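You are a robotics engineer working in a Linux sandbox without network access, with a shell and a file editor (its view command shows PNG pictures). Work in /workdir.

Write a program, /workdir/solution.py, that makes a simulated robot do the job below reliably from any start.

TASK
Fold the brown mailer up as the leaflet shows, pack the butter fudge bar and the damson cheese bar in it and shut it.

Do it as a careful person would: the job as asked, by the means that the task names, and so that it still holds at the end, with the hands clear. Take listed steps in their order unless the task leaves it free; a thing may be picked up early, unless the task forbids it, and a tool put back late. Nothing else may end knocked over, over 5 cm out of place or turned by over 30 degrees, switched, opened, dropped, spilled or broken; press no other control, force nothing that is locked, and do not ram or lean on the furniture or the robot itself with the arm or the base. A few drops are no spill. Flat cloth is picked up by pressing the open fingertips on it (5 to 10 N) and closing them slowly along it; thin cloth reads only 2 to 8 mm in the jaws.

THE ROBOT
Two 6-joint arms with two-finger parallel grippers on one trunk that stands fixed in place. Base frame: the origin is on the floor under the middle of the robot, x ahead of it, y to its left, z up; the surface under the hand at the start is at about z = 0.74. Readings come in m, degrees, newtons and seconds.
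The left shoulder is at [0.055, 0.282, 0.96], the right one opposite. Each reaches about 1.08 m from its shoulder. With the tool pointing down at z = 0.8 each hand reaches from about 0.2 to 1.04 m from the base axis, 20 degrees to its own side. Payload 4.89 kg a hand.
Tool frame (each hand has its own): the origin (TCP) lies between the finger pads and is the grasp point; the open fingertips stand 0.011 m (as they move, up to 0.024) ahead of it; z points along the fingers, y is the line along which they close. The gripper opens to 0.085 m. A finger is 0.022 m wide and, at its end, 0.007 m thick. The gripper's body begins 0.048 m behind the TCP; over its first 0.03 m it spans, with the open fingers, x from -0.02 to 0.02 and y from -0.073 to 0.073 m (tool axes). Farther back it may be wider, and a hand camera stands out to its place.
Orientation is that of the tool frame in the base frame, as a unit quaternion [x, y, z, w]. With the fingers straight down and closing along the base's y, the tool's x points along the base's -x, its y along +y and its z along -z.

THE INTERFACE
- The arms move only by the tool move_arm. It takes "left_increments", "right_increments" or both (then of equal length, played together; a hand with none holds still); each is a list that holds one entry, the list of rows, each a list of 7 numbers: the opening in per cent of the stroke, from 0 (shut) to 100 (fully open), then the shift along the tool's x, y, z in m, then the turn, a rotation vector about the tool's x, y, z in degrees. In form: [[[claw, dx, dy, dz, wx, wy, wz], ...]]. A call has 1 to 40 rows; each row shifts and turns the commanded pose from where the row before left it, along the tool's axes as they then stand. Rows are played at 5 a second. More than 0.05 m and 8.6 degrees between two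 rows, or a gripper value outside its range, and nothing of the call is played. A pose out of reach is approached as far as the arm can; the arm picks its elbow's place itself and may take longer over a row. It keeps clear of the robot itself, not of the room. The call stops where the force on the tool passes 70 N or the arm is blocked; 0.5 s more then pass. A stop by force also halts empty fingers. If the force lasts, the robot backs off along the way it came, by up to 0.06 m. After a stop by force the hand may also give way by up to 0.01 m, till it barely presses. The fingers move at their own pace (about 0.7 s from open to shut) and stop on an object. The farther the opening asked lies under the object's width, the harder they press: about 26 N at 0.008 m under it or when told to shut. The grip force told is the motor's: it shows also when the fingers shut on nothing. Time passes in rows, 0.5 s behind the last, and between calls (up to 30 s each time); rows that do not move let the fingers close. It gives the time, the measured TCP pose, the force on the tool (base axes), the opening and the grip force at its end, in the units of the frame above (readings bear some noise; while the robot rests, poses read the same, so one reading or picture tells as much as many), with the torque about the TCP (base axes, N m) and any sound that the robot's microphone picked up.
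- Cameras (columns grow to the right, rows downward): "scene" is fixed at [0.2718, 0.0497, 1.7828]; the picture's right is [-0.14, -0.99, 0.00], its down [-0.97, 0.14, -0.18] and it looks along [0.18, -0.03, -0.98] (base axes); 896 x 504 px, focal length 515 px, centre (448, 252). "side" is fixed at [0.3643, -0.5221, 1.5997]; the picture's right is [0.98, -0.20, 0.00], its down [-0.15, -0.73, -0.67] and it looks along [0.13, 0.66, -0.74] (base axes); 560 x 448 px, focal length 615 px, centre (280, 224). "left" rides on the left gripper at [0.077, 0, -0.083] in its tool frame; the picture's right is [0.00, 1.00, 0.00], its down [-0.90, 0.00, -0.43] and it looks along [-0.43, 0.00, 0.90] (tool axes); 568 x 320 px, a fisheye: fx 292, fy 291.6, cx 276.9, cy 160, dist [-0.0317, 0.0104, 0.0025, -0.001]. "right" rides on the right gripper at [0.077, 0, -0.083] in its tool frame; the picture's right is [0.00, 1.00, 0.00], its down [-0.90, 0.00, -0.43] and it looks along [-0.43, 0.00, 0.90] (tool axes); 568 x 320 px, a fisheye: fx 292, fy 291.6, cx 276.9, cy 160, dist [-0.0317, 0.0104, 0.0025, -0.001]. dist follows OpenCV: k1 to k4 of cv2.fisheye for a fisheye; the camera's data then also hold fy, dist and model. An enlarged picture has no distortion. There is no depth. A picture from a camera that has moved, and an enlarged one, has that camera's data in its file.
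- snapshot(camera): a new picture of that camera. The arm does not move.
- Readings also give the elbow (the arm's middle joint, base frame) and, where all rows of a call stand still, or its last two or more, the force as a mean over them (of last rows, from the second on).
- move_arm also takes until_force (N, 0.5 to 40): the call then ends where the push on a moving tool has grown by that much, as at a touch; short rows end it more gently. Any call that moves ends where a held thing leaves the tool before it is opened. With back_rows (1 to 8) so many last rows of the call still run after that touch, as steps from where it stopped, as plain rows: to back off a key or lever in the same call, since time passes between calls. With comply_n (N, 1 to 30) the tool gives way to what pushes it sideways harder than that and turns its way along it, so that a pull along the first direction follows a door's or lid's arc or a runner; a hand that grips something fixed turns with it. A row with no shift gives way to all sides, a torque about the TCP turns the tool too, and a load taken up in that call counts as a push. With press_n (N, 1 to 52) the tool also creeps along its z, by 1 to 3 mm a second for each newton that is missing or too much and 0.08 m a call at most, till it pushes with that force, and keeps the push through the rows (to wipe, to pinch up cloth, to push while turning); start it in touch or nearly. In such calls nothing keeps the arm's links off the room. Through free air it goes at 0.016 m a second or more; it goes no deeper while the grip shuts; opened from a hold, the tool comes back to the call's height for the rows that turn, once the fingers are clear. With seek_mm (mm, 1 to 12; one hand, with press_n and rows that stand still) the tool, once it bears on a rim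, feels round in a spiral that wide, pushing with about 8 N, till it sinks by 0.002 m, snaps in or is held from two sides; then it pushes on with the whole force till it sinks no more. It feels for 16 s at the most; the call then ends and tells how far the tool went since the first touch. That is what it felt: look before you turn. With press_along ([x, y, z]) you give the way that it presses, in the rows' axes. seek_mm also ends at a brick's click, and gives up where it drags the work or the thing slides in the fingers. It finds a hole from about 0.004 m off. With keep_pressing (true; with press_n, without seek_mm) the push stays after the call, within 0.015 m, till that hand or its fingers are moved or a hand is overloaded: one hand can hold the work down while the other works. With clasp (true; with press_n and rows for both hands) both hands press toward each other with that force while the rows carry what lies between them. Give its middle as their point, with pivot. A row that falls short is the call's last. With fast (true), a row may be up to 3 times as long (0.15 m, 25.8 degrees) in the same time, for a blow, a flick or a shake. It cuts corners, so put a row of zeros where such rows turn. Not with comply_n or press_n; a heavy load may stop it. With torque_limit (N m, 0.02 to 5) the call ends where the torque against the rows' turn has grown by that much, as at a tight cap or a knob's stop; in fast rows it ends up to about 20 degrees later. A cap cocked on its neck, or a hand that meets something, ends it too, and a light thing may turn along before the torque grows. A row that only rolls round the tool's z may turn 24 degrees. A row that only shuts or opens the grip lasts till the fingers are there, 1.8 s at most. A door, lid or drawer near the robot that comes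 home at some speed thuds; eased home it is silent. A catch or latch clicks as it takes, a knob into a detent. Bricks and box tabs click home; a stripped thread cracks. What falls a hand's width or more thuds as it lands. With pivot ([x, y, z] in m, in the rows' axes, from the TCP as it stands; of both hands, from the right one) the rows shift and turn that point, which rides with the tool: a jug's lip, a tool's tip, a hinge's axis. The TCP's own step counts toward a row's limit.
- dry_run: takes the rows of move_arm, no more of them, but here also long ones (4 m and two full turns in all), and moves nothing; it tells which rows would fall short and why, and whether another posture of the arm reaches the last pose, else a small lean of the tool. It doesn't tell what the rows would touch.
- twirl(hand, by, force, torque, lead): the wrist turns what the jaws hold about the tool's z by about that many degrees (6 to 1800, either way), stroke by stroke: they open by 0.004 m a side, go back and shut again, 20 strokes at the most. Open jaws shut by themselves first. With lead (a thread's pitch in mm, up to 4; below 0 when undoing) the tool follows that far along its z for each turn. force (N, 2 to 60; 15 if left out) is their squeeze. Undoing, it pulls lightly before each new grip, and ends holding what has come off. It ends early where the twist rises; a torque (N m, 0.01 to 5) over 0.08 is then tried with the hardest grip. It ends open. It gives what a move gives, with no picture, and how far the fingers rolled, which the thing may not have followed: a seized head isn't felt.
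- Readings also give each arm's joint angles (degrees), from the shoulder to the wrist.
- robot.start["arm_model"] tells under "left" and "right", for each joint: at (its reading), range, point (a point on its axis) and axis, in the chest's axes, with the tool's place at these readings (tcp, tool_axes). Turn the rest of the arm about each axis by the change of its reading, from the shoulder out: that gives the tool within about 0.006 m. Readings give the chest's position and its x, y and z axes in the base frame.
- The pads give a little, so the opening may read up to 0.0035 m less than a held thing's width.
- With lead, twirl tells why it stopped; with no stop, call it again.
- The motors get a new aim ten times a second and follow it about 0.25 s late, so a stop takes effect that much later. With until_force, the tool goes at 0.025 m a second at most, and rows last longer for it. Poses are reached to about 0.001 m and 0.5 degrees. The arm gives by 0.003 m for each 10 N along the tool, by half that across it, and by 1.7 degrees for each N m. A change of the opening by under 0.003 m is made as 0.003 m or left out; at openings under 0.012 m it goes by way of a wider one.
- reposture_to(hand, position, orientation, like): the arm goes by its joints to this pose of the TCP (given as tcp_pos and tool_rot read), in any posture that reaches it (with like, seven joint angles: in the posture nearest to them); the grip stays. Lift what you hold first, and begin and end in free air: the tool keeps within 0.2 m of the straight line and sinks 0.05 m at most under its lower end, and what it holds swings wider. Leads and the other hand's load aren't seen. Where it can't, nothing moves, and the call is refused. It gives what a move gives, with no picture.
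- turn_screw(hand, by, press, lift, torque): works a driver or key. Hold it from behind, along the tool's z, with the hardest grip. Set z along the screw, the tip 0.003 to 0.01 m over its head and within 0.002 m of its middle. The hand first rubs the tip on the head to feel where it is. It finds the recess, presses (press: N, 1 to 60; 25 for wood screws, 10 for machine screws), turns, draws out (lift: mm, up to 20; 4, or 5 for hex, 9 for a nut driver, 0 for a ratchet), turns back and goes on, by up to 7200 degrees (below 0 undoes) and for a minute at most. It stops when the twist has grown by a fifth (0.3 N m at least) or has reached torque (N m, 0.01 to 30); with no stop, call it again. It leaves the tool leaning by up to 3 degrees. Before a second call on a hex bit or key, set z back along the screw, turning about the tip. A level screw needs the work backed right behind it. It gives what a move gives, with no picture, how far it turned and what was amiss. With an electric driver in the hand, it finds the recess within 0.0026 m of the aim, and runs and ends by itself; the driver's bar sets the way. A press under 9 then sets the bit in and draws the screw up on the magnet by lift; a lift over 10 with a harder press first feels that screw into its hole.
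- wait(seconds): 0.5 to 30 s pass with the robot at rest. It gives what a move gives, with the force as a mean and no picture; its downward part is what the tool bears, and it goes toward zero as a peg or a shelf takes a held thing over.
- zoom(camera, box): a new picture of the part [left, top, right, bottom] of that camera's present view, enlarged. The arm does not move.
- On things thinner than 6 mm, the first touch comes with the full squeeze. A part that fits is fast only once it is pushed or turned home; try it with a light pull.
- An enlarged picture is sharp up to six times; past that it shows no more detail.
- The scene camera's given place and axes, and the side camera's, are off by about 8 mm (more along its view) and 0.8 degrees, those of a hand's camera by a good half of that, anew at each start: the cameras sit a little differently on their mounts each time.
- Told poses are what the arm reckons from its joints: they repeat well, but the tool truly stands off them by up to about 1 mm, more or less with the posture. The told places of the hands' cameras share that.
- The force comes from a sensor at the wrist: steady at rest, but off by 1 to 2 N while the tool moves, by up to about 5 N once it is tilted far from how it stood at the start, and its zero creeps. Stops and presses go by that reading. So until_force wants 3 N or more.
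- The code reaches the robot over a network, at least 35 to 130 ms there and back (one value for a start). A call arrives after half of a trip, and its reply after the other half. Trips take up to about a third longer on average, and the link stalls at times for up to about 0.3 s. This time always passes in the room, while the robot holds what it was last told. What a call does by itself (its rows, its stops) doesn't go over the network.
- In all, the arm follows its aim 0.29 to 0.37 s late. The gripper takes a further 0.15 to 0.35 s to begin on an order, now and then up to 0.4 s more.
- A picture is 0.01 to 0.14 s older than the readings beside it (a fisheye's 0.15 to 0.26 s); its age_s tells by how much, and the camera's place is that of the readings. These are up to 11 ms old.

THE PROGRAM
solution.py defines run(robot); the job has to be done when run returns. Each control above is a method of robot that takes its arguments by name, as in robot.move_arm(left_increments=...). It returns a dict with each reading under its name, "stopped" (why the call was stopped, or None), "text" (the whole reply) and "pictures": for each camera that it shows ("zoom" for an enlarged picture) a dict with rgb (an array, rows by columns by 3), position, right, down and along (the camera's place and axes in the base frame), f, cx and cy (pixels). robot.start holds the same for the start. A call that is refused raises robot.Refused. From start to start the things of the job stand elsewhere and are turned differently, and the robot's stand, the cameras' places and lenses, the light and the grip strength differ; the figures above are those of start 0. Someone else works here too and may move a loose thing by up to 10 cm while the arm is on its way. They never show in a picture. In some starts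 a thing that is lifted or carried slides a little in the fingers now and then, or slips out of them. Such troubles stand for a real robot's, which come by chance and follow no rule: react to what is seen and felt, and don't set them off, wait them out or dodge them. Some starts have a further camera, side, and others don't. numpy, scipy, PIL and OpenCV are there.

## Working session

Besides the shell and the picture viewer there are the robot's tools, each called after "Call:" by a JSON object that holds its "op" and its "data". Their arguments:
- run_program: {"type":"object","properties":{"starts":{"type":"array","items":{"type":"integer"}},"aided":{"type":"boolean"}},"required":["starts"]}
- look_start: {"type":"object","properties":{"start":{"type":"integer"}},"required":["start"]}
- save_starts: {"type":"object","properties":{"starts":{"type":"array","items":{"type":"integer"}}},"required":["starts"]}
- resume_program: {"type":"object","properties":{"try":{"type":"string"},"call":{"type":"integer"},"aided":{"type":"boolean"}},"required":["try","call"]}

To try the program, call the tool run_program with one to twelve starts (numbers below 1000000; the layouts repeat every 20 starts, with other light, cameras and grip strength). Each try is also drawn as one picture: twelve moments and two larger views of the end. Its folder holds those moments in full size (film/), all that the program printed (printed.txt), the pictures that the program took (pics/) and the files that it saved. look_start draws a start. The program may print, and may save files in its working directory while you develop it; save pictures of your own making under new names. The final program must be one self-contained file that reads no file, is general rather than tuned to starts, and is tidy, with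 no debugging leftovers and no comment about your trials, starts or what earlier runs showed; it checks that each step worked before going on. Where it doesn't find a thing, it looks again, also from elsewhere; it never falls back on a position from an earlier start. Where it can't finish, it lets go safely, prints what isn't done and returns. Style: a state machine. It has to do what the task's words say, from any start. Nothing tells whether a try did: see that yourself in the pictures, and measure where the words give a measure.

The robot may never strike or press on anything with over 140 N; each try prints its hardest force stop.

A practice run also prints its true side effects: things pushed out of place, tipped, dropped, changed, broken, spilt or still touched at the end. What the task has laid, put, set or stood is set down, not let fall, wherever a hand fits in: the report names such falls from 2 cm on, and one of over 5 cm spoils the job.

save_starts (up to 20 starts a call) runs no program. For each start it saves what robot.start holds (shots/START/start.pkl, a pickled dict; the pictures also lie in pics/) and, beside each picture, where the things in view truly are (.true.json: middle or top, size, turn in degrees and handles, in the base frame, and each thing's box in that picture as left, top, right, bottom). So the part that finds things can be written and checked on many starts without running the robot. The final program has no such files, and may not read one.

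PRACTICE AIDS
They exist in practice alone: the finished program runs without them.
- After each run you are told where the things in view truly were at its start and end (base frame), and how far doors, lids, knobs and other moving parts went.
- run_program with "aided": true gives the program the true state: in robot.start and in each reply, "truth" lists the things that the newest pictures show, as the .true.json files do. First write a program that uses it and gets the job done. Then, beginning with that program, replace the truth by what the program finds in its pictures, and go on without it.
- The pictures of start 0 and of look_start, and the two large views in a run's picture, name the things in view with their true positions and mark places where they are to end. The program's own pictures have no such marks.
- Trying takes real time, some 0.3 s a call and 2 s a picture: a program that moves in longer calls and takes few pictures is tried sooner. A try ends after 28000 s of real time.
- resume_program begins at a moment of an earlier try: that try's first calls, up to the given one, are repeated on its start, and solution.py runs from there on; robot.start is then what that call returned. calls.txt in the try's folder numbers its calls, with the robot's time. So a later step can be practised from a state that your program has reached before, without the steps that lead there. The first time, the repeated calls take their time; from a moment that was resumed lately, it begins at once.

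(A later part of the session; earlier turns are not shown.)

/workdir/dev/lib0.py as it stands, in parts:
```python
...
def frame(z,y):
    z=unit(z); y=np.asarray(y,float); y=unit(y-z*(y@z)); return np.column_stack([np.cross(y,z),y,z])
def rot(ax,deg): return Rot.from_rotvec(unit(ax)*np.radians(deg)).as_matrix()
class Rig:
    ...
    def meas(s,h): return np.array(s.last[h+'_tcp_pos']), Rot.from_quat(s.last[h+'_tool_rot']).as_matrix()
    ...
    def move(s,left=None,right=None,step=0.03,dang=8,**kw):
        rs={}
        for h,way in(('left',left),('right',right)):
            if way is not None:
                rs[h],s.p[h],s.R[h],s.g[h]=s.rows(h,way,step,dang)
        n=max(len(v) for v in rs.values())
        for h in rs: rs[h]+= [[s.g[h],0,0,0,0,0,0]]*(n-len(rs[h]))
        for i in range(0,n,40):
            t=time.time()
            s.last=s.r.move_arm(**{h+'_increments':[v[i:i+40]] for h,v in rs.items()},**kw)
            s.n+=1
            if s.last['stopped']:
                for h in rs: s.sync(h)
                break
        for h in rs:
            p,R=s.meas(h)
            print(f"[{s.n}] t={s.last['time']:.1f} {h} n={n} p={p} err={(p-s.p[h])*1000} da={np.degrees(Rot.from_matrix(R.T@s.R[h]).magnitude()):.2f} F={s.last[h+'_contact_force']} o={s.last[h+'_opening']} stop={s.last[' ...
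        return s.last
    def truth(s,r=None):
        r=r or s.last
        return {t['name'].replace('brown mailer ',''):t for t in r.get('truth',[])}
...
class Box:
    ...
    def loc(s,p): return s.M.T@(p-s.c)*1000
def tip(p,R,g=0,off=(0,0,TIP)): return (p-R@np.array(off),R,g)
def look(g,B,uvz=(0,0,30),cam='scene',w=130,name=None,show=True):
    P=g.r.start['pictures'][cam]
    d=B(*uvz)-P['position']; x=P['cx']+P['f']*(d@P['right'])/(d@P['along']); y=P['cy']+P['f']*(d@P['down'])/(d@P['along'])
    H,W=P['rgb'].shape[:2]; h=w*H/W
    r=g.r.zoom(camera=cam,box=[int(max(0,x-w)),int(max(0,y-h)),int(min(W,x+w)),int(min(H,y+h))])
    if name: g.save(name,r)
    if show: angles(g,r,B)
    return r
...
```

Call:
{"op": "run_program", "data": {"starts": [3], "aided": true}}

```text
start 3: the program ran to its end; ended at 126 s after 47 calls; force stops 0; side effects: sweet box is still touched; picture: runs/005_start3/film.png
truly, at the start (base frame, m): brown mailer middle [0.488, 0.071, 0.741], turned -86.0 degrees; butter fudge bar middle [0.469, 0.395, 0.75], turned 154.0 degrees; brown mailer inside top [0.492, 0.071, 0.743], turned -86.0 degrees; damson cheese bar middle [0.508, -0.238, 0.75], turned 163.0 degrees; brown mailer right wall top middle [0.498, -0.093, 0.741], turned to 0.0 degrees (shut 90.0, open 0.0); brown mailer right back ear middle [0.586, -0.04, 0.741], turned to 0.0 degrees (shut 90.0, open 0.0); brown mailer left lid wing middle [0.665, 0.189, 0.741], turned to 0.0 degrees (shut 90.0, open 0.0); brown mailer right outer wall middle [0.495, -0.056, 0.741], turned to -0.0 degrees (shut 90.0, open 0.0); brown mailer right inner wall middle [0.5, -0.129, 0.741], turned to 0.0 degrees (shut 90.0, open 0.0); brown mailer left back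 ear middle [0.571, 0.192, 0.741], turned to 0.0 degrees (shut 90.0, open 0.0); brown mailer left inner wall middle [0.475, 0.271, 0.741], turned to 0.0 degrees (shut 90.0, open 0.0); brown mailer left wall top middle [0.477, 0.234, 0.741], turned to 0.0 degrees (shut 90.0, open 0.0); brown mailer right lid wing middle [0.678, -0.025, 0.741], turned to 0.0 degrees (shut 90.0, open 0.0); brown mailer left outer wall middle [0.48, 0.198, 0.741], turned to -0.0 degrees (shut 90.0, open 0.0); brown mailer right front ear middle [0.404, -0.051, 0.741], turned to -0.0 degrees (shut 90.0, open 0.0); brown mailer back wall middle [0.58, 0.077, 0.741], turned to -0.0 degrees (shut 90.0, open 0.0)
truly, at the end (base frame, m): brown mailer middle [0.494, 0.071, 0.741], turned -89.0 degrees; butter fudge bar middle [0.469, 0.395, 0.75], turned 154.0 degrees; brown mailer inside top [0.498, 0.071, 0.743], turned -89.0 degrees; damson cheese bar middle [0.508, -0.238, 0.75], turned 163.0 degrees; brown mailer right outer wall middle [0.497, -0.056, 0.741], turned to -0.0 degrees (shut 90.0, open 0.0); brown mailer right back ear middle [0.588, -0.044, 0.742], turned to 0.0 degrees (shut 90.0, open 0.0); brown mailer front wall middle [0.402, 0.069, 0.742], turned to 0.4 degrees (shut 90.0, open 0.0); brown mailer right wall top middle [0.498, -0.093, 0.741], turned to -0.0 degrees (shut 90.0, open 0.0); brown mailer left front ear middle [0.401, 0.185, 0.742], turned to -0.0 degrees (shut 90.0, open 0.0); brown mailer back wall middle [0.587, 0.073, 0.741], turned to -0.0 degrees (shut 90.0, open 0.0); brown mailer right inner wall middle [0.499, -0.13, 0.741], turned to 0.0 degrees (shut 90.0, open 0.0); brown mailer right front ear middle [0.406, -0.048, 0.742], turned to -0.0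 degrees (shut 90.0, open 0.0); brown mailer left outer wall middle [0.491, 0.198, 0.741], turned to -0.0 degrees (shut 90.0, open 0.0); brown mailer right lid wing middle [0.68, -0.032, 0.742], turned to 0.0 degrees (shut 90.0, open 0.0); brown mailer lid middle [0.678, 0.075, 0.741], turned to 0.0 degrees (shut 90.0, open 0.0); brown mailer left wall top middle [0.491, 0.234, 0.741], turned to 0.0 degrees (shut 90.0, open 0.0)
truly, parts that move: brown mailer right wall top turns from 90 (shut) to 0 (open) degrees: 0 at the start, 0 to 0 on the way, -0 at the end; brown mailer right back ear turns from 90 (shut) to 0 (open) degrees: 0 at the start, 0 to 0 on the way, 0 at the end; brown mailer left lid wing turns from 90 (shut) to 0 (open) degrees: 0 at the start, 0 to 0 on the way, 0 at the end; brown mailer right outer wall turns from 90 (shut) to 0 (open) degrees: -0 at the start, -0 to -0 on the way, -0 at the end; brown mailer right inner wall turns from 90 (shut) to 0 (open) degrees: 0 at the start, 0 to 0 on the way, 0 at the end; brown mailer left back ear turns from 90 (shut) to 0 (open) degrees: 0 at the start, 0 to 0 on the way, 0 at the end; brown mailer left inner wall turns from 90 (shut) to 0 (open) degrees: 0 at the start, 0 to 0 on the way, -0 at the end; brown mailer left wall top turns from 90 (shut) to 0 (open) degrees: 0 at the start, 0 to 0 on the way, 0 at the end
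0.4991] da=0.26 F=[0.5, 0.0, -0.1] o=0.0 stop=None
    back wall -0, front wall 0, left front ear 0, left outer wall -0, left wall top 0, lid 0, right back ear 0, right front ear 0, right inner wall 0, right lid wing 0, right outer wall -0, right wall top -0 ('| base', [0.4, 6.0, 1.0], -89.0, 0)
[20] t=52.5 left n=20 p=[0.4635 0.1196 0.8014] err=[0.3312 0.1013 0.2404] da=0.26 F=[0.0, 0.4, 0.7] o=0.0 stop=None
[21] t=55.4 left n=3 p=[0.4633 0.1195 0.8014] err=[0.1312 0.0013 0.2404] da=0.26 F=[0.1, 0.4, 0.6] o=0.0 stop=None
    back wall -0, front wall 0, left back ear 0, left front ear 0, left outer wall -0, left wall top 0, right back ear 0, right front ear 0, right inner wall 0, right lid wing 0, right outer wall -0, right wall top -0 ('| base', [0.4, 6.0, 1.0], -89.0, 0)
[22] t=60.2 left n=20 p=[0.3749 0.1139 0.8025] err=[0.3851 0.1343 0.0991] da=0.33 F=[0.4, 0.1, 0.4] o=0.0 stop=None
    back wall -0, front wall 0, left front ear 0, left outer wall -0, left wall top 0, lid 0, right back ear 0, right front ear 0, right inner wall 0, right lid wing 0, right outer wall 0, right wall top -0 ('| base', [0.4, 6.0, 1.0], -89.0, 0)
[23] t=65.9 left n=24 p=[0.4735 0.1202 0.7847] err=[ 0.5236  0.0671 -0.4786] da=0.26 F=[0.4, -0.2, 0.7] o=0.0 stop=None
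[24] t=68.8 left n=3 p=[0.4734 0.1202 0.7848] err=[ 0.4236  0.0671 -0.3786] da=0.26 F=[0.3, -0.2, 0.7] o=0.0 stop=None
    back wall -0, front wall 0, left back ear 0, left front ear 0, left inner wall -0, left outer wall -0, left wall top 0, right back ear 0, right front ear 0, right inner wall 0, right outer wall -0, right wall top -0 ('| base', [0.4, 6.0, 1.0], -89.0, 0)
[25] t=74.5 left n=24 p=[0.3746 0.1139 0.8026] err=[0.0851 0.1343 0.1991] da=0.33 F=[0.9, -0.4, 0.1] o=0.0 stop=None
    back wall -0, front wall 0, left front ear 0, left outer wall -0, left wall top 0, lid 0, right back ear 0, right front ear 0, right inner wall 0, right lid wing 0, right outer wall -0, right wall top -0 ('| base', [0.4, 6.0, 1.0], -89.0, 0)
    back wall -0, front wall 0, left front ear -0, left outer wall -0, left wall top 0, lid 0, right back ear 0, right front ear 0, right inner wall 0, right lid wing 0, right outer wall -0, right wall top -0 ('| base', [0.4, 6.0, 1.0], -89.0, 0)
    back wall -0, front wall 0, left front ear -0, left outer wall -0, left wall top 0, lid 0, right back ear 0, right front ear -0, right inner wall 0, right lid wing 0, right outer wall -0, right wall top -0 ('| base', [0.4, 6.0, 1.0], -89.0, 0)
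```

```bash
cd /workdir; d=$(ls -d runs/* | tail -1); echo $d; cut -c1-330 $d/printed.txt
```

```text
runs/005_start3
[1] t=3.5 left n=14 p=[0.3347 0.1106 0.8436] err=[-0.386  -0.6159  0.2   ] da=0.41 F=[0.6, 0.4, 0.2] o=0.0 stop=None
[1] t=3.5 right n=14 p=[ 0.5225 -0.0083  0.8405] err=[-0.7098  0.2937  0.235 ] da=0.29 F=[0.0, 0.7, 2.2] o=0.0 stop=None
[2] t=4.9 left n=3 p=[0.3402 0.1111 0.7732] err=[ 0.1244 -0.4386 -0.2   ] da=0.26 F=[0.0, 0.2, 0.5] o=0.0 stop=None
[2] t=4.9 right n=3 p=[ 0.5231 -0.0083  0.7755] err=[-0.1098  0.2937  0.235 ] da=0.29 F=[-0.5, 0.7, 2.0] o=0.0 stop=None
[3] t=7.2 right n=8 p=[ 0.5231 -0.0089  0.7653] err=[0. 0. 0.] da=0.00 F=[-0.2, 1.4, 3.7] o=0.0 stop=stopped in row 8 (right hand): the force on the tool changed by as much as was asked; the commanded pose now lies on the row's line, as far along as the tool got
[4] t=8.1 right n=1 p=[ 0.5231 -0.0085  0.7645] err=[0.  0.4 2.2] da=0.40 F=[-1.8, 0.6, 9.7] o=0.0 stop=None
[5] t=10.2 left n=8 p=[0.3395 0.1111 0.7638] err=[0. 0. 0.] da=0.00 F=[-0.3, -0.3, 0.6] o=0.0 stop=stopped in row 7 (left hand): the force on the tool changed by as much as was asked; the commanded pose now lies on the row's line, as far along as the tool got
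z0 0.40000000000004476
[6] t=11.1 left n=1 p=[0.3405 0.111  0.7642] err=[ 0.4244 -0.5386 -0.3   ] da=0.26 F=[-0.5, -0.5, 0.2] o=0.0 stop=None
[7] t=14.8 left n=15 p=[0.3554 0.1124 0.765 ] err=[ 0.3556 -0.1066  0.5   ] da=0.26 F=[-1.5, 0.1, 0.2] o=0.0 stop=None
edge -118.65197342121849
    back wall -0, front wall -0, left front ear 0, left outer wall 0, left wall top 0, lid 0, right back ear 0, right front ear 0, right inner wall -0, right lid wing 0, right outer wall 0, right wall top -0 ('| base', [1.4, 5.9, 1.0], -88.0, 0)
[8] t=16.1 left n=2 p=[0.3561 0.1126 0.765 ] err=[0.1096 0.0322 0.5   ] da=0.26 F=[-1.8, 0.5, 0.4] o=0.0 stop=None
[9] t=19.0 left n=11 p=[0.3597 0.113  0.7827] err=[ 0.1894  0.2046 -0.1323] da=0.26 F=[0.0, -0.1, -0.2] o=0.0 stop=None
    back wall -0, front wall 0, left front ear 0, left outer wall -0, left wall top 0, lid 0, right back ear 0, right front ear 0, right inner wall -0, right lid wing 0, right outer wall 0, right wall top -0 ('| base', [0.4, 6.0, 1.0], -89.0, 0)
[10] t=21.7 left n=9 p=[0.3739 0.1138 0.802 ] err=[0.1844 0.086  0.2663] da=0.26 F=[0.3, 0.0, -0.4] o=0.0 stop=None
    back wall -0, front wall 0, left front ear 0, left outer wall -0, left wall top 0, lid 0, right back ear 0, right front ear 0, right inner wall -0, right lid wing 0, right outer wall 0, right wall top -0 ('| base', [0.4, 6.0, 1.0], -89.0, 0)
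[11] t=23.3 left n=4 p=[0.3882 0.1149 0.8111] err=[0.0758 0.2542 0.181 ] da=0.26 F=[0.3, 0.2, 0.2] o=0.0 stop=None
[12] t=26.2 left n=3 p=[0.3883 0.1149 0.8111] err=[0.1758 0.2542 0.181 ] da=0.26 F=[0.5, 0.2, 0.1] o=0.0 stop=None
    back wall -0, front wall 0, left front ear 0, left outer wall -0, left wall top 0, lid 0, right back ear 0, right front ear 0, right inner wall -0, right lid wing 0, right outer wall 0, right wall top -0 ('| base', [0.4, 6.0, 1.0], -89.0, 0)
[13] t=27.9 left n=4 p=[0.375  0.1136 0.803 ] err=[ 0.4851 -0.1657  0.5991] da=0.26 F=[0.6, 0.0, 0.8] o=0.0 stop=None
    back wall -0, front wall 0, left front ear 0, left outer wall -0, left wall top 0, lid 0, right back ear 0, right front ear 0, right inner wall -0, right lid wing 0, right outer wall 0, right wall top -0 ('| base', [0.4, 6.0, 1.0], -89.0, 0)
[14] t=30.8 left n=10 p=[0.4221 0.1168 0.8181] err=[0.7461 0.0054 0.    ] da=0.26 F=[-0.3, -0.2, 0.4] o=0.0 stop=None
[15] t=33.7 left n=3 p=[0.4219 0.1167 0.8182] err=[ 0.5461 -0.0946  0.1   ] da=0.26 F=[-0.4, -0.5, 0.1] o=0.0 stop=None
    back wall -0, front wall 0, left front ear 0, left outer wall -0, left wall top 0, lid 0, right back ear 0, right front ear 0, right inner wall -0, right lid wing 0, right outer wall 0, right wall top -0 ('| base', [0.4, 6.0, 1.0], -89.0, 0)
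[16] t=36.5 left n=10 p=[0.3748 0.1139 0.802 ] err=[ 0.2851  0.1343 -0.4009] da=0.26 F=[0.9, 0.2, 0.6] o=0.0 stop=None
    back wall -0, front wall 0, left front ear 0, left outer wall -0, left wall top 0, lid 0, right back ear 0, right front ear 0, right inner wall 0, right lid wing 0, right outer wall 0, right wall top -0 ('| base', [0.4, 6.0, 1.0], -89.0, 0)
[17] t=40.6 left n=16 p=[0.4487 0.1184 0.8127] err=[ 0.2019 -0.15   -0.1154] da=0.26 F=[0.0, 0.1, 0.1] o=0.0 stop=None
[18] t=43.5 left n=3 p=[0.4487 0.1184 0.8128] err=[ 0.2019 -0.15   -0.0154] da=0.26 F=[-0.2, 0.5, 0.1] o=0.0 stop=None
    back wall -0, front wall 0, left back ear 0, left front ear 0, left outer wall -0, left wall top 0, right back ear 0, right front ear 0, right inner wall 0, right lid wing 0, right outer wall 0, right wall top -0 ('| base', [0.4, 6.0, 1.0], -89.0, 0)
[19] t=47.6 left n=16 p=[0.3751 0.1132 0.8029] err=[ 0.5851 -0.5657  0.4991] da=0.26 F=[0.5, 0.0, -0.1] o=0.0 stop=None
    back wall -0, front wall 0, left front ear 0, left outer wall -0, left wall top 0, lid 0, right back ear 0, right front ear 0, right inner wall 0, right lid wing 0, right outer wall -0, right wall top -0 ('| base', [0.4, 6.0, 1.0], -89.0, 0)
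[20] t=52.5 left n=20 p=[0.4635 0.1196 0.8014] err=[0.3312 0.1013 0.2404] da=0.26 F=[0.0, 0.4, 0.7] o=0.0 stop=None
[21] t=55.4 left n=3 p=[0.4633 0.1195 0.8014] err=[0.1312 0.0013 0.2404] da=0.26 F=[0.1, 0.4, 0.6] o=0.0 stop=None
    back wall -0, front wall 0, left back ear 0, left front ear 0, left outer wall -0, left wall top 0, right back ear 0, right front ear 0, right inner wall 0, right lid wing 0, right outer wall -0, right wall top -0 ('| base', [0.4, 6.0, 1.0], -89.0, 0)
[22] t=60.2 left n=20 p=[0.3749 0.1139 0.8025] err=[0.3851 0.1343 0.0991] da=0.33 F=[0.4, 0.1, 0.4] o=0.0 stop=None
    back wall -0, front wall 0, left front ear 0, left outer wall -0, left wall top 0, lid 0, right back ear 0, right front ear 0, right inner wall 0, right lid wing 0, right outer wall 0, right wall top -0 ('| base', [0.4, 6.0, 1.0], -89.0, 0)
[23] t=65.9 left n=24 p=[0.4735 0.1202 0.7847] err=[ 0.5236  0.0671 -0.4786] da=0.26 F=[0.4, -0.2, 0.7] o=0.0 stop=None
[24] t=68.8 left n=3 p=[0.4734 0.1202 0.7848] err=[ 0.4236  0.0671 -0.3786] da=0.26 F=[0.3, -0.2, 0.7] o=0.0 stop=None
    back wall -0, front wall 0, left back ear 0, left front ear 0, left inner wall -0, left outer wall -0, left wall top 0, right back ear 0, right front ear 0, right inner wall 0, right outer wall -0, right wall top -0 ('| base', [0.4, 6.0, 1.0], -89.0, 0)
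[25] t=74.5 left n=24 p=[0.3746 0.1139 0.8026] err=[0.0851 0.1343 0.1991] da=0.33 F=[0.9, -0.4, 0.1] o=0.0 stop=None
    back wall -0, front wall 0, left front ear 0, left outer wall -0, left wall top 0, lid 0, right back ear 0, right front ear 0, right inner wall 0, right lid wing 0, right outer wall -0, right wall top -0 ('| base', [0.4, 6.0, 1.0], -89.0, 0)
    back wall -0, front wall 0, left front ear -0, left outer wall -0, left wall top 0, lid 0, right back ear 0, right front ear 0, right inner wall 0, right lid wing 0, right outer wall -0, right wall top -0 ('| base', [0.4, 6.0, 1.0], -89.0, 0)
    back wall -0, front wall 0, left front ear -0, left outer wall -0, left wall top 0, lid 0, right back ear 0, right front ear -0, right inner wall 0, right lid wing 0, right outer wall -0, right wall top -0 ('| base', [0.4, 6.0, 1.0], -89.0, 0)
```

```bash
cd /workdir/dev; python3 - <<'E'
s=open('lib0.py').read()
a=s.index('        for h in rs:\n            p,R=s.meas(h)'); b=s.index('        return s.last\n    def truth')
s=s[:a]+'''        for h in rs:
            p,R=s.meas(h)
            B=getattr(s,'B',None)
            if B is None: continue
            f=lambda v: ' '.join(f'{x:.1f}' for x in v)
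            print(f"[{s.n}] {s.last['time']:.0f}s {h[0]} tip({f(B.loc(p+R[:,2]*TIP))}) e({f(B.M.T@(p-s.p[h])*1000)}) {np.degrees(Rot.from_matrix(R.T@s.R[h]).magnitude()):.1f}d F({f(B.M.T@s.last[h+'_contact_force'])}) o{s.last[h+'_opening']*1000:.0f}",(s.last['stopped'] or '')[:90].replace('the force on the tool changed by as much as was asked','touch')[:60], s.last.get('sound') or '', short(s))
'''+s[b:]
s+='''
def short(g,r=None):
    T=g.truth(r); B=g.B
    o=' '.join(''.join(w[0] for w in n.split()).upper()+f"{t['now']:.0f}" for n,t in sorted(T.items()) if 'now' in t and abs(t['now'])>1)
    if 'brown mailer' in T:
        t=T['brown mailer']; c=B.loc(np.array(t['centre'])); o+=f" @{c[0]:.0f},{c[1]:.0f},{c[2]:.0f} y{t['yaw']:.0f} t{t['tilt']}"
    return o
def angles(g,r=None,B=None): print('   ',short(g,r))
'''
open('lib0.py','w').write(s)
E
cat > t3.py <<'E'
def run(robot):
    g=Rig(robot)
    B=g.B=Box([0.488,0.071],-86.3)
    D=frame(-Z,-B.U)
    RH=rot(B.U,-25)@D
    O=(0,0,0.011)
    g.move(right=[tip(B(-10,45,80),RH,100,O)],left=[tip(B(-30,-150,80),D)])
    g.move(right=[tip(B(-10,45,15),RH,100,O)],left=[tip(B(-30,-145,10),D)])
    g.move(right=[tip(B(-10,45,0),RH,100,O)],until_force=5,step=0.002)
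    g.move(right=[(g.p['right']-Z*0.005,RH,100)])
    z0=0.4
    g.move(left=[tip(B(-30,-141,z0+0.7),D)])
    look(g,B,(0,-90,20))
    g.move(left=[tip(B(-30,-132,z0+0.7),D)],until_force=3,step=0.001)
    e=B.loc(g.meas('left')[0])[1]; print('edge',e+11)
    hv=e+11+67
    def at(th,pre=0.8):
        t=np.radians(th)
        if th<=90: s=67*np.cos(t)+1.5*np.sin(t); z=67*np.sin(t)*(1 if th<25 else 0.8)+0.7
        else: s=54*np.cos(t)+1.5*np.sin(t); z=1.5+54*np.sin(t)-1.5*np.cos(t)
        return tip(B(-30,hv-s-11+pre,z0+z),D)
    g.move(left=[at(0)]*2)
    g.move(left=[at(t) for t in range(0,11,2)])
    g.move(left=[at(t) for t in range(10,21,2)])
    g.move(left=[at(t) for t in range(20,46,3)]); r=look(g,B,(0,-90,20))
    if g.truth(r)['front wall']['now']<10: return
    for top in (60,90,120,140):
        g.move(left=[at(t) for t in range(45,top+1,8)]+[at(top)]*3)
        g.move(left=[at(t) for t in range(top,29,-8)])
    g.last=robot.wait(seconds=10); look(g,B,(0,-90,20),cam='side')
E
cat lib0.py t3.py > ../solution.py; cat > ../last.sh <<'E'
#!/bin/bash
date; cd /workdir; d=$(ls -d runs/* | tail -1); echo $d; cut -c1-${1:-250} $d/printed.txt
E
chmod +x ../last.sh; echo 'print("\n"*0)' >/dev/null
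```

```text
(no output)
```

Call:
{"op": "run_program", "data": {"starts": [3], "aided": true}}

```text
start 3: the program ran to its end; ended at 19 s after 12 calls; force stops 0; side effects: sweet box is still touched; picture: runs/006_start3/film.png
truly, at the start (base frame, m): brown mailer middle [0.488, 0.071, 0.741], turned -86.0 degrees; butter fudge bar middle [0.469, 0.395, 0.75], turned 154.0 degrees; brown mailer inside top [0.492, 0.071, 0.743], turned -86.0 degrees; damson cheese bar middle [0.508, -0.238, 0.75], turned 163.0 degrees; brown mailer right wall top middle [0.498, -0.093, 0.741], turned to 0.0 degrees (shut 90.0, open 0.0); brown mailer right back ear middle [0.586, -0.04, 0.741], turned to 0.0 degrees (shut 90.0, open 0.0); brown mailer left lid wing middle [0.665, 0.189, 0.741], turned to 0.0 degrees (shut 90.0, open 0.0); brown mailer right outer wall middle [0.495, -0.056, 0.741], turned to -0.0 degrees (shut 90.0, open 0.0); brown mailer right inner wall middle [0.5, -0.129, 0.741], turned to 0.0 degrees (shut 90.0, open 0.0); brown mailer left back ear middle [0.571, 0.192, 0.741], turned to 0.0 degrees (shut 90.0, open 0.0); brown mailer left inner wall middle [0.475, 0.271, 0.741], turned to 0.0 degrees (shut 90.0, open 0.0); brown mailer left wall top middle [0.477, 0.234, 0.741], turned to 0.0 degrees (shut 90.0, open 0.0); brown mailer right lid wing middle [0.678, -0.025, 0.741], turned to 0.0 degrees (shut 90.0, open 0.0); brown mailer left outer wall middle [0.48, 0.198, 0.741], turned to -0.0 degrees (shut 90.0, open 0.0); brown mailer right front ear middle [0.404, -0.051, 0.741], turned to -0.0 degrees (shut 90.0, open 0.0); brown mailer back wall middle [0.58, 0.077, 0.741], turned to -0.0 degrees (shut 90.0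, open 0.0)
truly, at the end (base frame, m): brown mailer middle [0.489, 0.071, 0.742], turned -87.0 degrees; butter fudge bar middle [0.469, 0.395, 0.75], turned 154.0 degrees; brown mailer inside top [0.493, 0.071, 0.743], turned -87.0 degrees; damson cheese bar middle [0.508, -0.238, 0.75], turned 163.0 degrees; brown mailer back wall middle [0.581, 0.077, 0.741], turned to 0.0 degrees (shut 90.0, open 0.0); brown mailer front wall middle [0.397, 0.066, 0.742], turned to -0.0 degrees (shut 90.0, open 0.0); brown mailer left front ear middle [0.391, 0.182, 0.742], turned to 0.0 degrees (shut 90.0, open 0.0); brown mailer left back ear middle [0.573, 0.193, 0.742], turned to 0.0 degrees (shut 90.0, open 0.0); brown mailer left outer wall middle [0.481, 0.198, 0.742], turned to 0.0 degrees (shut 90.0, open 0.0); brown mailer right back ear middle [0.587, -0.039, 0.742], turned to 0.0 degrees (shut 90.0, open 0.0); brown mailer lid middle [0.672, 0.082, 0.742], turned to 0.0 degrees (shut 90.0, open 0.0); brown mailer right outer wall middle [0.496, -0.056, 0.742], turned to 0.0 degrees (shut 90.0, open 0.0); brown mailer right front ear middle [0.405, -0.05, 0.742], turned to 0.0 degrees (shut 90.0, open 0.0); brown mailer left wall top middle [0.479, 0.235, 0.742], turned to -0.0 degrees (shut 90.0, open 0.0); brown mailer left lid wing middle [0.666, 0.189, 0.742], turned to 0.0 degrees (shut 90.0, open 0.0); brown mailer right lid wing middle [0.679, -0.025, 0.742], turned to 0.0 degrees (shut 90.0, open 0.0)
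truly, parts that move: brown mailer right wall top turns from 90 (shut) to 0 (open) degrees: 0 at the start, 0 to 0 on the way, 0 at the end; brown mailer right back ear turns from 90 (shut) to 0 (open) degrees: 0 at the start, 0 to 0 on the way, 0 at the end; brown mailer left lid wing turns from 90 (shut) to 0 (open) degrees: 0 at the start, 0 to 0 on the way, 0 at the end; brown mailer right outer wall turns from 90 (shut) to 0 (open) degrees: -0 at the start, -0 to -0 on the way, 0 at the end; brown mailer right inner wall turns from 90 (shut) to 0 (open) degrees: 0 at the start, 0 to 0 on the way, 0 at the end; brown mailer left back ear turns from 90 (shut) to 0 (open) degrees: 0 at the start, 0 to 0 on the way, 0 at the end; brown mailer left inner wall turns from 90 (shut) to 0 (open) degrees: 0 at the start, 0 to 0 on the way, 0 at the end; brown mailer left wall top turns from 90 (shut) to 0 (open) degrees: 0 at the start, 0 to 0 on the way, -0 at the end
[1] 4s l tip(-29.8 -150.1 80.1) e(0.2 -0.1 0.1) 0.2d F(-0.1 -0.2 -0.2) o0    @0,0,1 y-86 t0
[1] 4s r tip(-10.0 39.5 68.8) e(-0.0 -0.3 0.0) 0.2d F(0.1 0.6 0.4) o85    @0,0,1 y-86 t0
[2] 5s l tip(-29.8 -145.3 10.2) e(0.2 -0.2 0.2) 0.3d F(-0.1 0.1 -0.3) o0    @0,0,1 y-86 t0
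[2] 5s r tip(-10.0 39.5 3.3) e(-0.0 -0.3 -0.5) 0.1d F(0.4 0.4 0.5) o85    @0,0,1 y-86 t0
[3] 7s r tip(-9.9 39.9 -4.2) e(0.0 0.0 0.0) 0.0d F(0.2 0.6 1.3) o85 stopped in row 7 (right hand): touch; the    @0,0,1 y-86 t0
[4] 8s r tip(-10.0 39.8 -4.7) e(-0.1 -0.1 4.5) 0.2d F(1.8 -2.9 12.6) o86    @0,0,2 y-86 t0
[5] 9s l tip(-29.9 -141.6 1.6) e(0.1 -0.6 0.5) 0.2d F(-0.5 0.4 0.2) o0    @0,0,2 y-86 t0
     @0,0,2 y-86 t0
[6] 11s l tip(-29.7 -136.7 2.0) e(0.0 0.0 0.0) 0.0d F(0.1 -0.4 0.1) o0 stopped in row 8 (left hand): touch; the c   @0,0,2 y-87 t0
edge -125.6630047645555
[7] 12s l tip(-29.6 -136.1 1.0) e(0.4 -0.1 -0.1) 0.4d F(0.5 -0.7 0.3) o0    @0,1,2 y-87 t0
[8] 14s l tip(-29.6 -136.3 12.1) e(0.3 -1.2 -0.6) 0.2d F(0.0 0.0 0.1) o0    @0,1,2 y-87 t0
[9] 16s l tip(-30.1 -132.8 23.0) e(-0.1 -0.4 -1.0) 0.2d F(0.3 0.1 0.2) o0    @0,1,2 y-87 t0
[10] 19s l tip(-30.0 -118.6 38.0) e(-0.0 -0.4 -0.3) 0.2d F(-0.3 -0.5 -0.2) o0    @0,1,2 y-87 t0
     @0,1,2 y-87 t0
```

```bash
/workdir/last.sh | head -14
```

```text
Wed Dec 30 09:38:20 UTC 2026
runs/006_start3
[1] 4s l tip(-29.8 -150.1 80.1) e(0.2 -0.1 0.1) 0.2d F(-0.1 -0.2 -0.2) o0    @0,0,1 y-86 t0
[1] 4s r tip(-10.0 39.5 68.8) e(-0.0 -0.3 0.0) 0.2d F(0.1 0.6 0.4) o85    @0,0,1 y-86 t0
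[2] 5s l tip(-29.8 -145.3 10.2) e(0.2 -0.2 0.2) 0.3d F(-0.1 0.1 -0.3) o0    @0,0,1 y-86 t0
[2] 5s r tip(-10.0 39.5 3.3) e(-0.0 -0.3 -0.5) 0.1d F(0.4 0.4 0.5) o85    @0,0,1 y-86 t0
[3] 7s r tip(-9.9 39.9 -4.2) e(0.0 0.0 0.0) 0.0d F(0.2 0.6 1.3) o85 stopped in row 7 (right hand): touch; the    @0,0,1 y-86 t0
[4] 8s r tip(-10.0 39.8 -4.7) e(-0.1 -0.1 4.5) 0.2d F(1.8 -2.9 12.6) o86    @0,0,2 y-86 t0
[5] 9s l tip(-29.9 -141.6 1.6) e(0.1 -0.6 0.5) 0.2d F(-0.5 0.4 0.2) o0    @0,0,2 y-86 t0
     @0,0,2 y-86 t0
[6] 11s l tip(-29.7 -136.7 2.0) e(0.0 0.0 0.0) 0.0d F(0.1 -0.4 0.1) o0 stopped in row 8 (left hand): touch; the c   @0,0,2 y-87 t0
edge -125.6630047645555
[7] 12s l tip(-29.6 -136.1 1.0) e(0.4 -0.1 -0.1) 0.4d F(0.5 -0.7 0.3) o0    @0,1,2 y-87 t0
[8] 14s l tip(-29.6 -136.3 12.1) e(0.3 -1.2 -0.6) 0.2d F(0.0 0.0 0.1) o0    @0,1,2 y-87 t0
```

```bash
cd /workdir/dev; cat > t3.py <<'E'
def run(robot):
    g=Rig(robot)
    B=g.B=Box([0.488,0.071],-86.3)
    D=frame(-Z,-B.U)
    RH=rot(B.U,-25)@D
    O=(0,0,0.011)
    g.move(right=[tip(B(-10,45,80),RH,100,O)],left=[tip(B(-30,-150,80),D)])
    g.move(right=[tip(B(-10,45,15),RH,100,O)],left=[tip(B(-30,-145,10),D)])
    g.move(right=[tip(B(-10,45,0),RH,100,O)],until_force=5,step=0.002)
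    g.move(right=[(g.p['right']-Z*0.009,RH,100)])
    z0=0.4
    look(g,B,(0,-90,20))
    hv=-59
    def at(th,pre=0.8):
        t=np.radians(th)
        if th<=90: s=67*np.cos(t)+1.5*np.sin(t); z=67*np.sin(t)*(1 if th<25 else 0.8)+0.7
        else: s=54*np.cos(t)+1.5*np.sin(t); z=1.5+54*np.sin(t)-1.5*np.cos(t)
        return tip(B(-30,hv-s-11+pre,z0+z),D)
    for pre in (2,3.5,5):
        g.move(left=[at(0,-5)]*2)
        g.move(left=[at(0,0),at(0,pre/2),at(0,pre),at(0,pre),at(0,pre)])
        g.move(left=[at(t,pre) for t in range(0,5,1)])
        g.move(left=[at(t,pre) for t in range(4,11,2)])
        g.move(left=[at(t,pre) for t in range(10,21,2)])
        if g.truth()['front wall']['now']>10: break
        g.move(left=[at(20,-15)])
    else: return
    g.move(left=[at(t,pre) for t in range(20,46,3)])
    for top in (60,90,120,140):
        g.move(left=[at(t) for t in range(45,top+1,8)]+[at(top)]*3)
        g.move(left=[at(t) for t in range(top,29,-8)])
    g.last=robot.wait(seconds=10); look(g,B,(0,-90,20),cam='side')
E
cat lib0.py t3.py > ../solution.py
```

```text
(no output)
```

Call:
{"op": "run_program", "data": {"starts": [3], "aided": true}}

```text
start 3: the program ran to its end; ended at 35 s after 23 calls; force stops 0; side effects: sweet box is still touched; picture: runs/007_start3/film.png
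truly, at the start (base frame, m): brown mailer middle [0.488, 0.071, 0.741], turned -86.0 degrees; butter fudge bar middle [0.469, 0.395, 0.75], turned 154.0 degrees; brown mailer inside top [0.492, 0.071, 0.743], turned -86.0 degrees; damson cheese bar middle [0.508, -0.238, 0.75], turned 163.0 degrees; brown mailer right wall top middle [0.498, -0.093, 0.741], turned to 0.0 degrees (shut 90.0, open 0.0); brown mailer right back ear middle [0.586, -0.04, 0.741], turned to 0.0 degrees (shut 90.0, open 0.0); brown mailer left lid wing middle [0.665, 0.189, 0.741], turned to 0.0 degrees (shut 90.0, open 0.0); brown mailer right outer wall middle [0.495, -0.056, 0.741], turned to -0.0 degrees (shut 90.0, open 0.0); brown mailer right inner wall middle [0.5, -0.129, 0.741], turned to 0.0 degrees (shut 90.0, open 0.0); brown mailer left back ear middle [0.571, 0.192, 0.741], turned to 0.0 degrees (shut 90.0, open 0.0); brown mailer left inner wall middle [0.475, 0.271, 0.741], turned to 0.0 degrees (shut 90.0, open 0.0); brown mailer left wall top middle [0.477, 0.234, 0.741], turned to 0.0 degrees (shut 90.0, open 0.0); brown mailer right lid wing middle [0.678, -0.025, 0.741], turned to 0.0 degrees (shut 90.0, open 0.0); brown mailer left outer wall middle [0.48, 0.198, 0.741], turned to -0.0 degrees (shut 90.0, open 0.0); brown mailer right front ear middle [0.404, -0.051, 0.741], turned to -0.0 degrees (shut 90.0, open 0.0); brown mailer back wall middle [0.58, 0.077, 0.741], turned to -0.0 degrees (shut 90.0, open 0.0)
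truly, at the end (base frame, m): brown mailer middle [0.49, 0.072, 0.742], turned -87.0 degrees; butter fudge bar middle [0.469, 0.395, 0.75], turned 154.0 degrees; brown mailer inside top [0.494, 0.072, 0.743], turned -87.0 degrees; damson cheese bar middle [0.508, -0.238, 0.75], turned 163.0 degrees; brown mailer back wall middle [0.582, 0.077, 0.741], turned to -0.0 degrees (shut 90.0, open 0.0); brown mailer front wall middle [0.398, 0.066, 0.742], turned to 0.3 degrees (shut 90.0, open 0.0); brown mailer left back ear middle [0.574, 0.193, 0.742], turned to 0.0 degrees (shut 90.0, open 0.0); brown mailer left front ear middle [0.392, 0.183, 0.742], turned to -0.0 degrees (shut 90.0, open 0.0); brown mailer left outer wall middle [0.482, 0.198, 0.742], turned to 0.3 degrees (shut 90.0, open 0.0); brown mailer lid middle [0.673, 0.082, 0.742], turned to 0.1 degrees (shut 90.0, open 0.0); brown mailer right back ear middle [0.587, -0.039, 0.742], turned to 0.0 degrees (shut 90.0, open 0.0); brown mailer right outer wall middle [0.497, -0.055, 0.742], turned to 0.3 degrees (shut 90.0, open 0.0); brown mailer left wall top middle [0.48, 0.235, 0.742], turned to -0.1 degrees (shut 90.0, open 0.0); brown mailer right front ear middle [0.405, -0.05, 0.742], turned to -0.0 degrees (shut 90.0, open 0.0); brown mailer left lid wing middle [0.667, 0.189, 0.742], turned to 0.0 degrees (shut 90.0, open 0.0); brown mailer right lid wing middle [0.679, -0.025, 0.742], turned to 0.0 degrees (shut 90.0, open 0.0)
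truly, parts that move: brown mailer right wall top turns from 90 (shut) to 0 (open) degrees: 0 at the start, 0 to 0 on the way, 0 at the end; brown mailer right back ear turns from 90 (shut) to 0 (open) degrees: 0 at the start, 0 to 0 on the way, 0 at the end; brown mailer left lid wing turns from 90 (shut) to 0 (open) degrees: 0 at the start, 0 to 0 on the way, 0 at the end; brown mailer right outer wall turns from 90 (shut) to 0 (open) degrees: -0 at the start, -0 to 1.1 on the way, 0.3 at the end; brown mailer right inner wall turns from 90 (shut) to 0 (open) degrees: 0 at the start, 0 to 0 on the way, 0 at the end; brown mailer left back ear turns from 90 (shut) to 0 (open) degrees: 0 at the start, 0 to 0 on the way, 0 at the end; brown mailer left inner wall turns from 90 (shut) to 0 (open) degrees: 0 at the start, 0 to 0 on the way, 0 at the end; brown mailer left wall top turns from 90 (shut) to 0 (open) degrees: 0 at the start, -0.1 to 0 on the way, -0.1 at the end
[1] 4s l tip(-29.8 -150.1 80.1) e(0.2 -0.1 0.1) 0.2d F(-0.1 -0.2 -0.2) o0    @0,0,1 y-86 t0
[1] 4s r tip(-10.0 39.5 68.8) e(-0.0 -0.3 0.0) 0.2d F(0.1 0.6 0.4) o85    @0,0,1 y-86 t0
[2] 5s l tip(-29.8 -145.3 10.2) e(0.2 -0.2 0.2) 0.3d F(-0.1 0.1 -0.3) o0    @0,0,1 y-86 t0
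[2] 5s r tip(-10.0 39.5 3.3) e(-0.0 -0.3 -0.5) 0.1d F(0.4 0.4 0.5) o85    @0,0,1 y-86 t0
[3] 7s r tip(-9.9 39.9 -4.2) e(0.0 0.0 0.0) 0.0d F(0.2 0.6 1.3) o85 stopped in row 7 (right hand): touch; the    @0,0,1 y-86 t0
[4] 8s r tip(-10.0 39.7 -5.0) e(-0.1 -0.1 8.2) 0.1d F(3.5 -5.8 23.8) o86    @0,0,2 y-86 t0
     @0,0,2 y-86 t0
[5] 9s l tip(-29.6 -142.5 2.0) e(0.3 -0.5 0.9) 0.2d F(0.0 0.2 0.3) o0    @0,0,2 y-86 t0
[6] 11s l tip(-29.6 -137.2 1.8) e(0.4 -2.1 0.7) 0.4d F(-0.8 -5.0 1.0) o0    @0,0,2 y-86 t0
[7] 13s l tip(-29.9 -136.7 6.1) e(0.1 -1.6 0.3) 0.4d F(-0.5 -5.0 -0.7) o0   FW1 @0,0,3 y-86 t1
[8] 14s l tip(-29.9 -136.4 12.8) e(0.1 -2.0 0.1) 0.4d F(-0.4 -3.9 -0.3) o0   BW3 FW2 @0,0,4 y-86 t3
[9] 16s l tip(-30.1 -135.1 24.2) e(-0.1 -3.4 0.2) 0.7d F(-0.7 -8.9 -0.2) o0   BW5 FW4 ROW1 @0,0,7 y-87 t5
[10] 17s l tip(-29.7 -149.0 25.3) e(0.2 -0.5 1.3) 0.2d F(-0.1 0.1 -0.1) o0    @0,0,2 y-87 t0
[11] 18s l tip(-29.5 -143.1 1.6) e(0.5 -1.1 0.5) 0.3d F(-0.0 -0.2 1.0) o0    @0,0,2 y-87 t0
[12] 20s l tip(-29.8 -136.6 1.6) e(0.2 -2.9 0.5) 0.6d F(-0.6 -7.1 0.8) o0    @0,0,2 y-87 t0
[13] 22s l tip(-29.9 -136.0 6.1) e(0.1 -2.4 0.3) 0.5d F(-0.6 -5.0 -0.7) o0   FW1 @0,0,3 y-87 t1
[14] 23s l tip(-30.3 -135.8 12.9) e(-0.3 -2.8 0.2) 0.6d F(-0.4 -6.0 0.0) o0   BW3 FW2 @0,1,4 y-87 t3
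[15] 25s l tip(-30.2 -134.2 24.4) e(-0.2 -3.9 0.4) 0.8d F(-0.3 -9.2 0.1) o0   BW6 FW5 ROW1 @0,1,7 y-87 t5
[16] 26s l tip(-30.0 -148.9 25.0) e(-0.1 -0.4 1.0) 0.2d F(-0.1 0.9 0.0) o0    @0,1,2 y-87 t0
[17] 27s l tip(-29.5 -142.9 2.2) e(0.4 -0.9 1.1) 0.2d F(0.1 -0.2 0.5) o0    @0,1,2 y-87 t0
[18] 29s l tip(-29.9 -136.1 2.0) e(0.1 -3.9 0.9) 0.7d F(-0.6 -8.8 2.4) o0    @0,1,2 y-87 t0
[19] 31s l tip(-30.0 -135.4 6.2) e(0.0 -3.2 0.4) 0.6d F(-0.7 -8.1 -0.6) o0   FW1 @0,1,2 y-87 t1
[20] 32s l tip(-30.1 -135.0 13.1) e(-0.1 -3.4 0.4) 0.8d F(0.0 -9.1 -0.1) o0   BW2 FW3 @0,1,4 y-87 t2
[21] 34s l tip(-30.5 -133.3 23.6) e(-0.4 -4.4 -0.4) 0.9d F(-1.2 -11.0 0.0) o0   BW5 FW5 @-1,2,7 y-87 t5
[22] 35s l tip(-30.1 -148.9 25.0) e(-0.2 -0.4 1.0) 0.1d F(-0.4 0.3 1.0) o0    @-1,2,2 y-87 t0
```

```bash
cd /workdir/dev; sed -i 's/B(-10,45,/B(-10,12,/g; s/for pre in (2,3.5,5)/for pre in (2.5,5)/; s/for top in (60,90,120,140)/for top in (60,90,120,135)/' t3.py; cat lib0.py t3.py > ../solution.py
```

```text
(no output)
```

Call:
{"op": "run_program", "data": {"starts": [3], "aided": true}}

```text
start 3: the program ran to its end; ended at 26 s after 17 calls; force stops 0; side effects: sweet box is still touched; picture: runs/008_start3/film.png
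truly, at the start (base frame, m): brown mailer middle [0.488, 0.071, 0.741], turned -86.0 degrees; butter fudge bar middle [0.469, 0.395, 0.75], turned 154.0 degrees; brown mailer inside top [0.492, 0.071, 0.743], turned -86.0 degrees; damson cheese bar middle [0.508, -0.238, 0.75], turned 163.0 degrees; brown mailer right wall top middle [0.498, -0.093, 0.741], turned to 0.0 degrees (shut 90.0, open 0.0); brown mailer right back ear middle [0.586, -0.04, 0.741], turned to 0.0 degrees (shut 90.0, open 0.0); brown mailer left lid wing middle [0.665, 0.189, 0.741], turned to 0.0 degrees (shut 90.0, open 0.0); brown mailer right outer wall middle [0.495, -0.056, 0.741], turned to -0.0 degrees (shut 90.0, open 0.0); brown mailer right inner wall middle [0.5, -0.129, 0.741], turned to 0.0 degrees (shut 90.0, open 0.0); brown mailer left back ear middle [0.571, 0.192, 0.741], turned to 0.0 degrees (shut 90.0, open 0.0); brown mailer left inner wall middle [0.475, 0.271, 0.741], turned to 0.0 degrees (shut 90.0, open 0.0); brown mailer left wall top middle [0.477, 0.234, 0.741], turned to 0.0 degrees (shut 90.0, open 0.0); brown mailer right lid wing middle [0.678, -0.025, 0.741], turned to 0.0 degrees (shut 90.0, open 0.0); brown mailer left outer wall middle [0.48, 0.198, 0.741], turned to -0.0 degrees (shut 90.0, open 0.0); brown mailer right front ear middle [0.404, -0.051, 0.741], turned to -0.0 degrees (shut 90.0, open 0.0); brown mailer back wall middle [0.58, 0.077, 0.741], turned to -0.0 degrees (shut 90.0, open 0.0)
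truly, at the end (base frame, m): brown mailer middle [0.49, 0.071, 0.741], turned -87.0 degrees; butter fudge bar middle [0.469, 0.395, 0.75], turned 154.0 degrees; brown mailer inside top [0.494, 0.071, 0.743], turned -87.0 degrees; damson cheese bar middle [0.508, -0.238, 0.75], turned 163.0 degrees; brown mailer back wall middle [0.582, 0.077, 0.741], turned to 0.0 degrees (shut 90.0, open 0.0); brown mailer front wall middle [0.398, 0.066, 0.741], turned to -0.0 degrees (shut 90.0, open 0.0); brown mailer left front ear middle [0.392, 0.182, 0.742], turned to 0.0 degrees (shut 90.0, open 0.0); brown mailer left outer wall middle [0.482, 0.198, 0.742], turned to 0.0 degrees (shut 90.0, open 0.0); brown mailer left back ear middle [0.574, 0.193, 0.742], turned to 0.0 degrees (shut 90.0, open 0.0); brown mailer right outer wall middle [0.497, -0.056, 0.742], turned to 0.0 degrees (shut 90.0, open 0.0); brown mailer right back ear middle [0.588, -0.04, 0.742], turned to 0.0 degrees (shut 90.0, open 0.0); brown mailer left wall top middle [0.48, 0.235, 0.742], turned to -0.0 degrees (shut 90.0, open 0.0); brown mailer right front ear middle [0.405, -0.05, 0.742], turned to 0.0 degrees (shut 90.0, open 0.0); brown mailer lid middle [0.673, 0.082, 0.741], turned to -0.0 degrees (shut 90.0, open 0.0); brown mailer right wall top middle [0.499, -0.092, 0.742], turned to 0.0 degrees (shut 90.0, open 0.0); brown mailer left inner wall middle [0.478, 0.271, 0.742], turned to -0.0 degrees (shut 90.0, open 0.0)
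truly, parts that move: brown mailer right wall top turns from 90 (shut) to 0 (open) degrees: 0 at the start, 0 to 0 on the way, 0 at the end; brown mailer right back ear turns from 90 (shut) to 0 (open) degrees: 0 at the start, 0 to 0 on the way, 0 at the end; brown mailer left lid wing turns from 90 (shut) to 0 (open) degrees: 0 at the start, 0 to 0 on the way, 0 at the end; brown mailer right outer wall turns from 90 (shut) to 0 (open) degrees: -0 at the start, -0 to -0 on the way, 0 at the end; brown mailer right inner wall turns from 90 (shut) to 0 (open) degrees: 0 at the start, 0 to 0 on the way, 0 at the end; brown mailer left back ear turns from 90 (shut) to 0 (open) degrees: 0 at the start, 0 to 0 on the way, 0 at the end; brown mailer left inner wall turns from 90 (shut) to 0 (open) degrees: 0 at the start, 0 to 0 on the way, -0 at the end; brown mailer left wall top turns from 90 (shut) to 0 (open) degrees: 0 at the start, 0 to 0 on the way, -0 at the end
[1] 4s l tip(-29.7 -150.0 80.1) e(0.3 -0.1 0.1) 0.2d F(-0.0 -0.1 -0.1) o0    @0,0,1 y-86 t0
[1] 4s r tip(-9.6 6.4 68.3) e(0.3 -0.3 -0.5) 0.2d F(0.3 0.3 0.3) o85    @0,0,1 y-86 t0
[2] 5s l tip(-29.7 -145.2 10.2) e(0.3 -0.2 0.2) 0.2d F(0.0 0.2 -0.2) o0    @0,0,1 y-86 t0
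[2] 5s r tip(-9.9 6.7 3.3) e(0.0 -0.1 -0.5) 0.2d F(0.6 0.5 0.5) o85    @0,0,1 y-86 t0
[3] 7s r tip(-9.9 6.7 -4.3) e(0.0 0.0 0.0) 0.0d F(-0.3 0.6 1.4) o85 stopped in row 7 (right hand): touch; the    @0,0,1 y-86 t0
[4] 8s r tip(-10.2 6.6 -4.9) e(-0.3 -0.2 8.4) 0.2d F(3.5 -6.0 23.0) o86    @0,0,1 y-86 t0
     @0,0,1 y-86 t0
[5] 9s l tip(-29.8 -142.4 1.8) e(0.2 -0.4 0.7) 0.2d F(-0.2 0.2 0.4) o0    @0,0,1 y-86 t0
[6] 11s l tip(-29.7 -136.3 1.9) e(0.3 -1.7 0.8) 0.3d F(-1.1 -5.5 1.5) o0    @0,0,1 y-87 t0
[7] 13s l tip(-29.6 -136.2 6.1) e(0.4 -1.6 0.3) 0.3d F(-0.6 -5.3 -0.9) o0   FW4 @0,0,1 y-87 t0
[8] 14s l tip(-29.5 -134.4 13.1) e(0.5 -0.6 0.4) 0.2d F(-0.0 -0.4 0.2) o0    @0,1,1 y-87 t0
[9] 16s l tip(-29.9 -131.4 24.5) e(0.1 -0.5 0.5) 0.2d F(0.5 0.2 -0.1) o0    @0,1,1 y-87 t0
[10] 17s l tip(-29.7 -148.5 24.7) e(0.2 -0.1 0.7) 0.2d F(-0.2 -0.2 -0.1) o0    @0,1,1 y-87 t0
[11] 18s l tip(-29.9 -142.7 1.9) e(0.0 -0.7 0.8) 0.2d F(-0.0 -0.1 0.8) o0    @0,1,1 y-87 t0
[12] 20s l tip(-29.9 -135.2 1.6) e(0.1 -3.1 0.5) 0.5d F(-0.6 -8.1 1.8) o0    @0,2,1 y-87 t0
[13] 22s l tip(-30.0 -134.7 5.5) e(-0.0 -2.5 -0.3) 0.6d F(-0.5 -8.1 -0.5) o0   FW3 @0,2,1 y-87 t0
[14] 23s l tip(-30.1 -134.1 12.2) e(-0.1 -2.7 -0.5) 0.5d F(-0.3 -6.4 -1.4) o0   FW9 @0,2,1 y-87 t0
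[15] 25s l tip(-29.5 -129.0 24.7) e(0.4 -0.5 0.7) 0.3d F(0.1 0.3 -0.1) o0    @0,2,1 y-87 t0
[16] 26s l tip(-29.7 -148.5 24.9) e(0.2 -0.1 0.9) 0.3d F(-0.1 0.2 -0.3) o0    @0,2,1 y-87 t0
```

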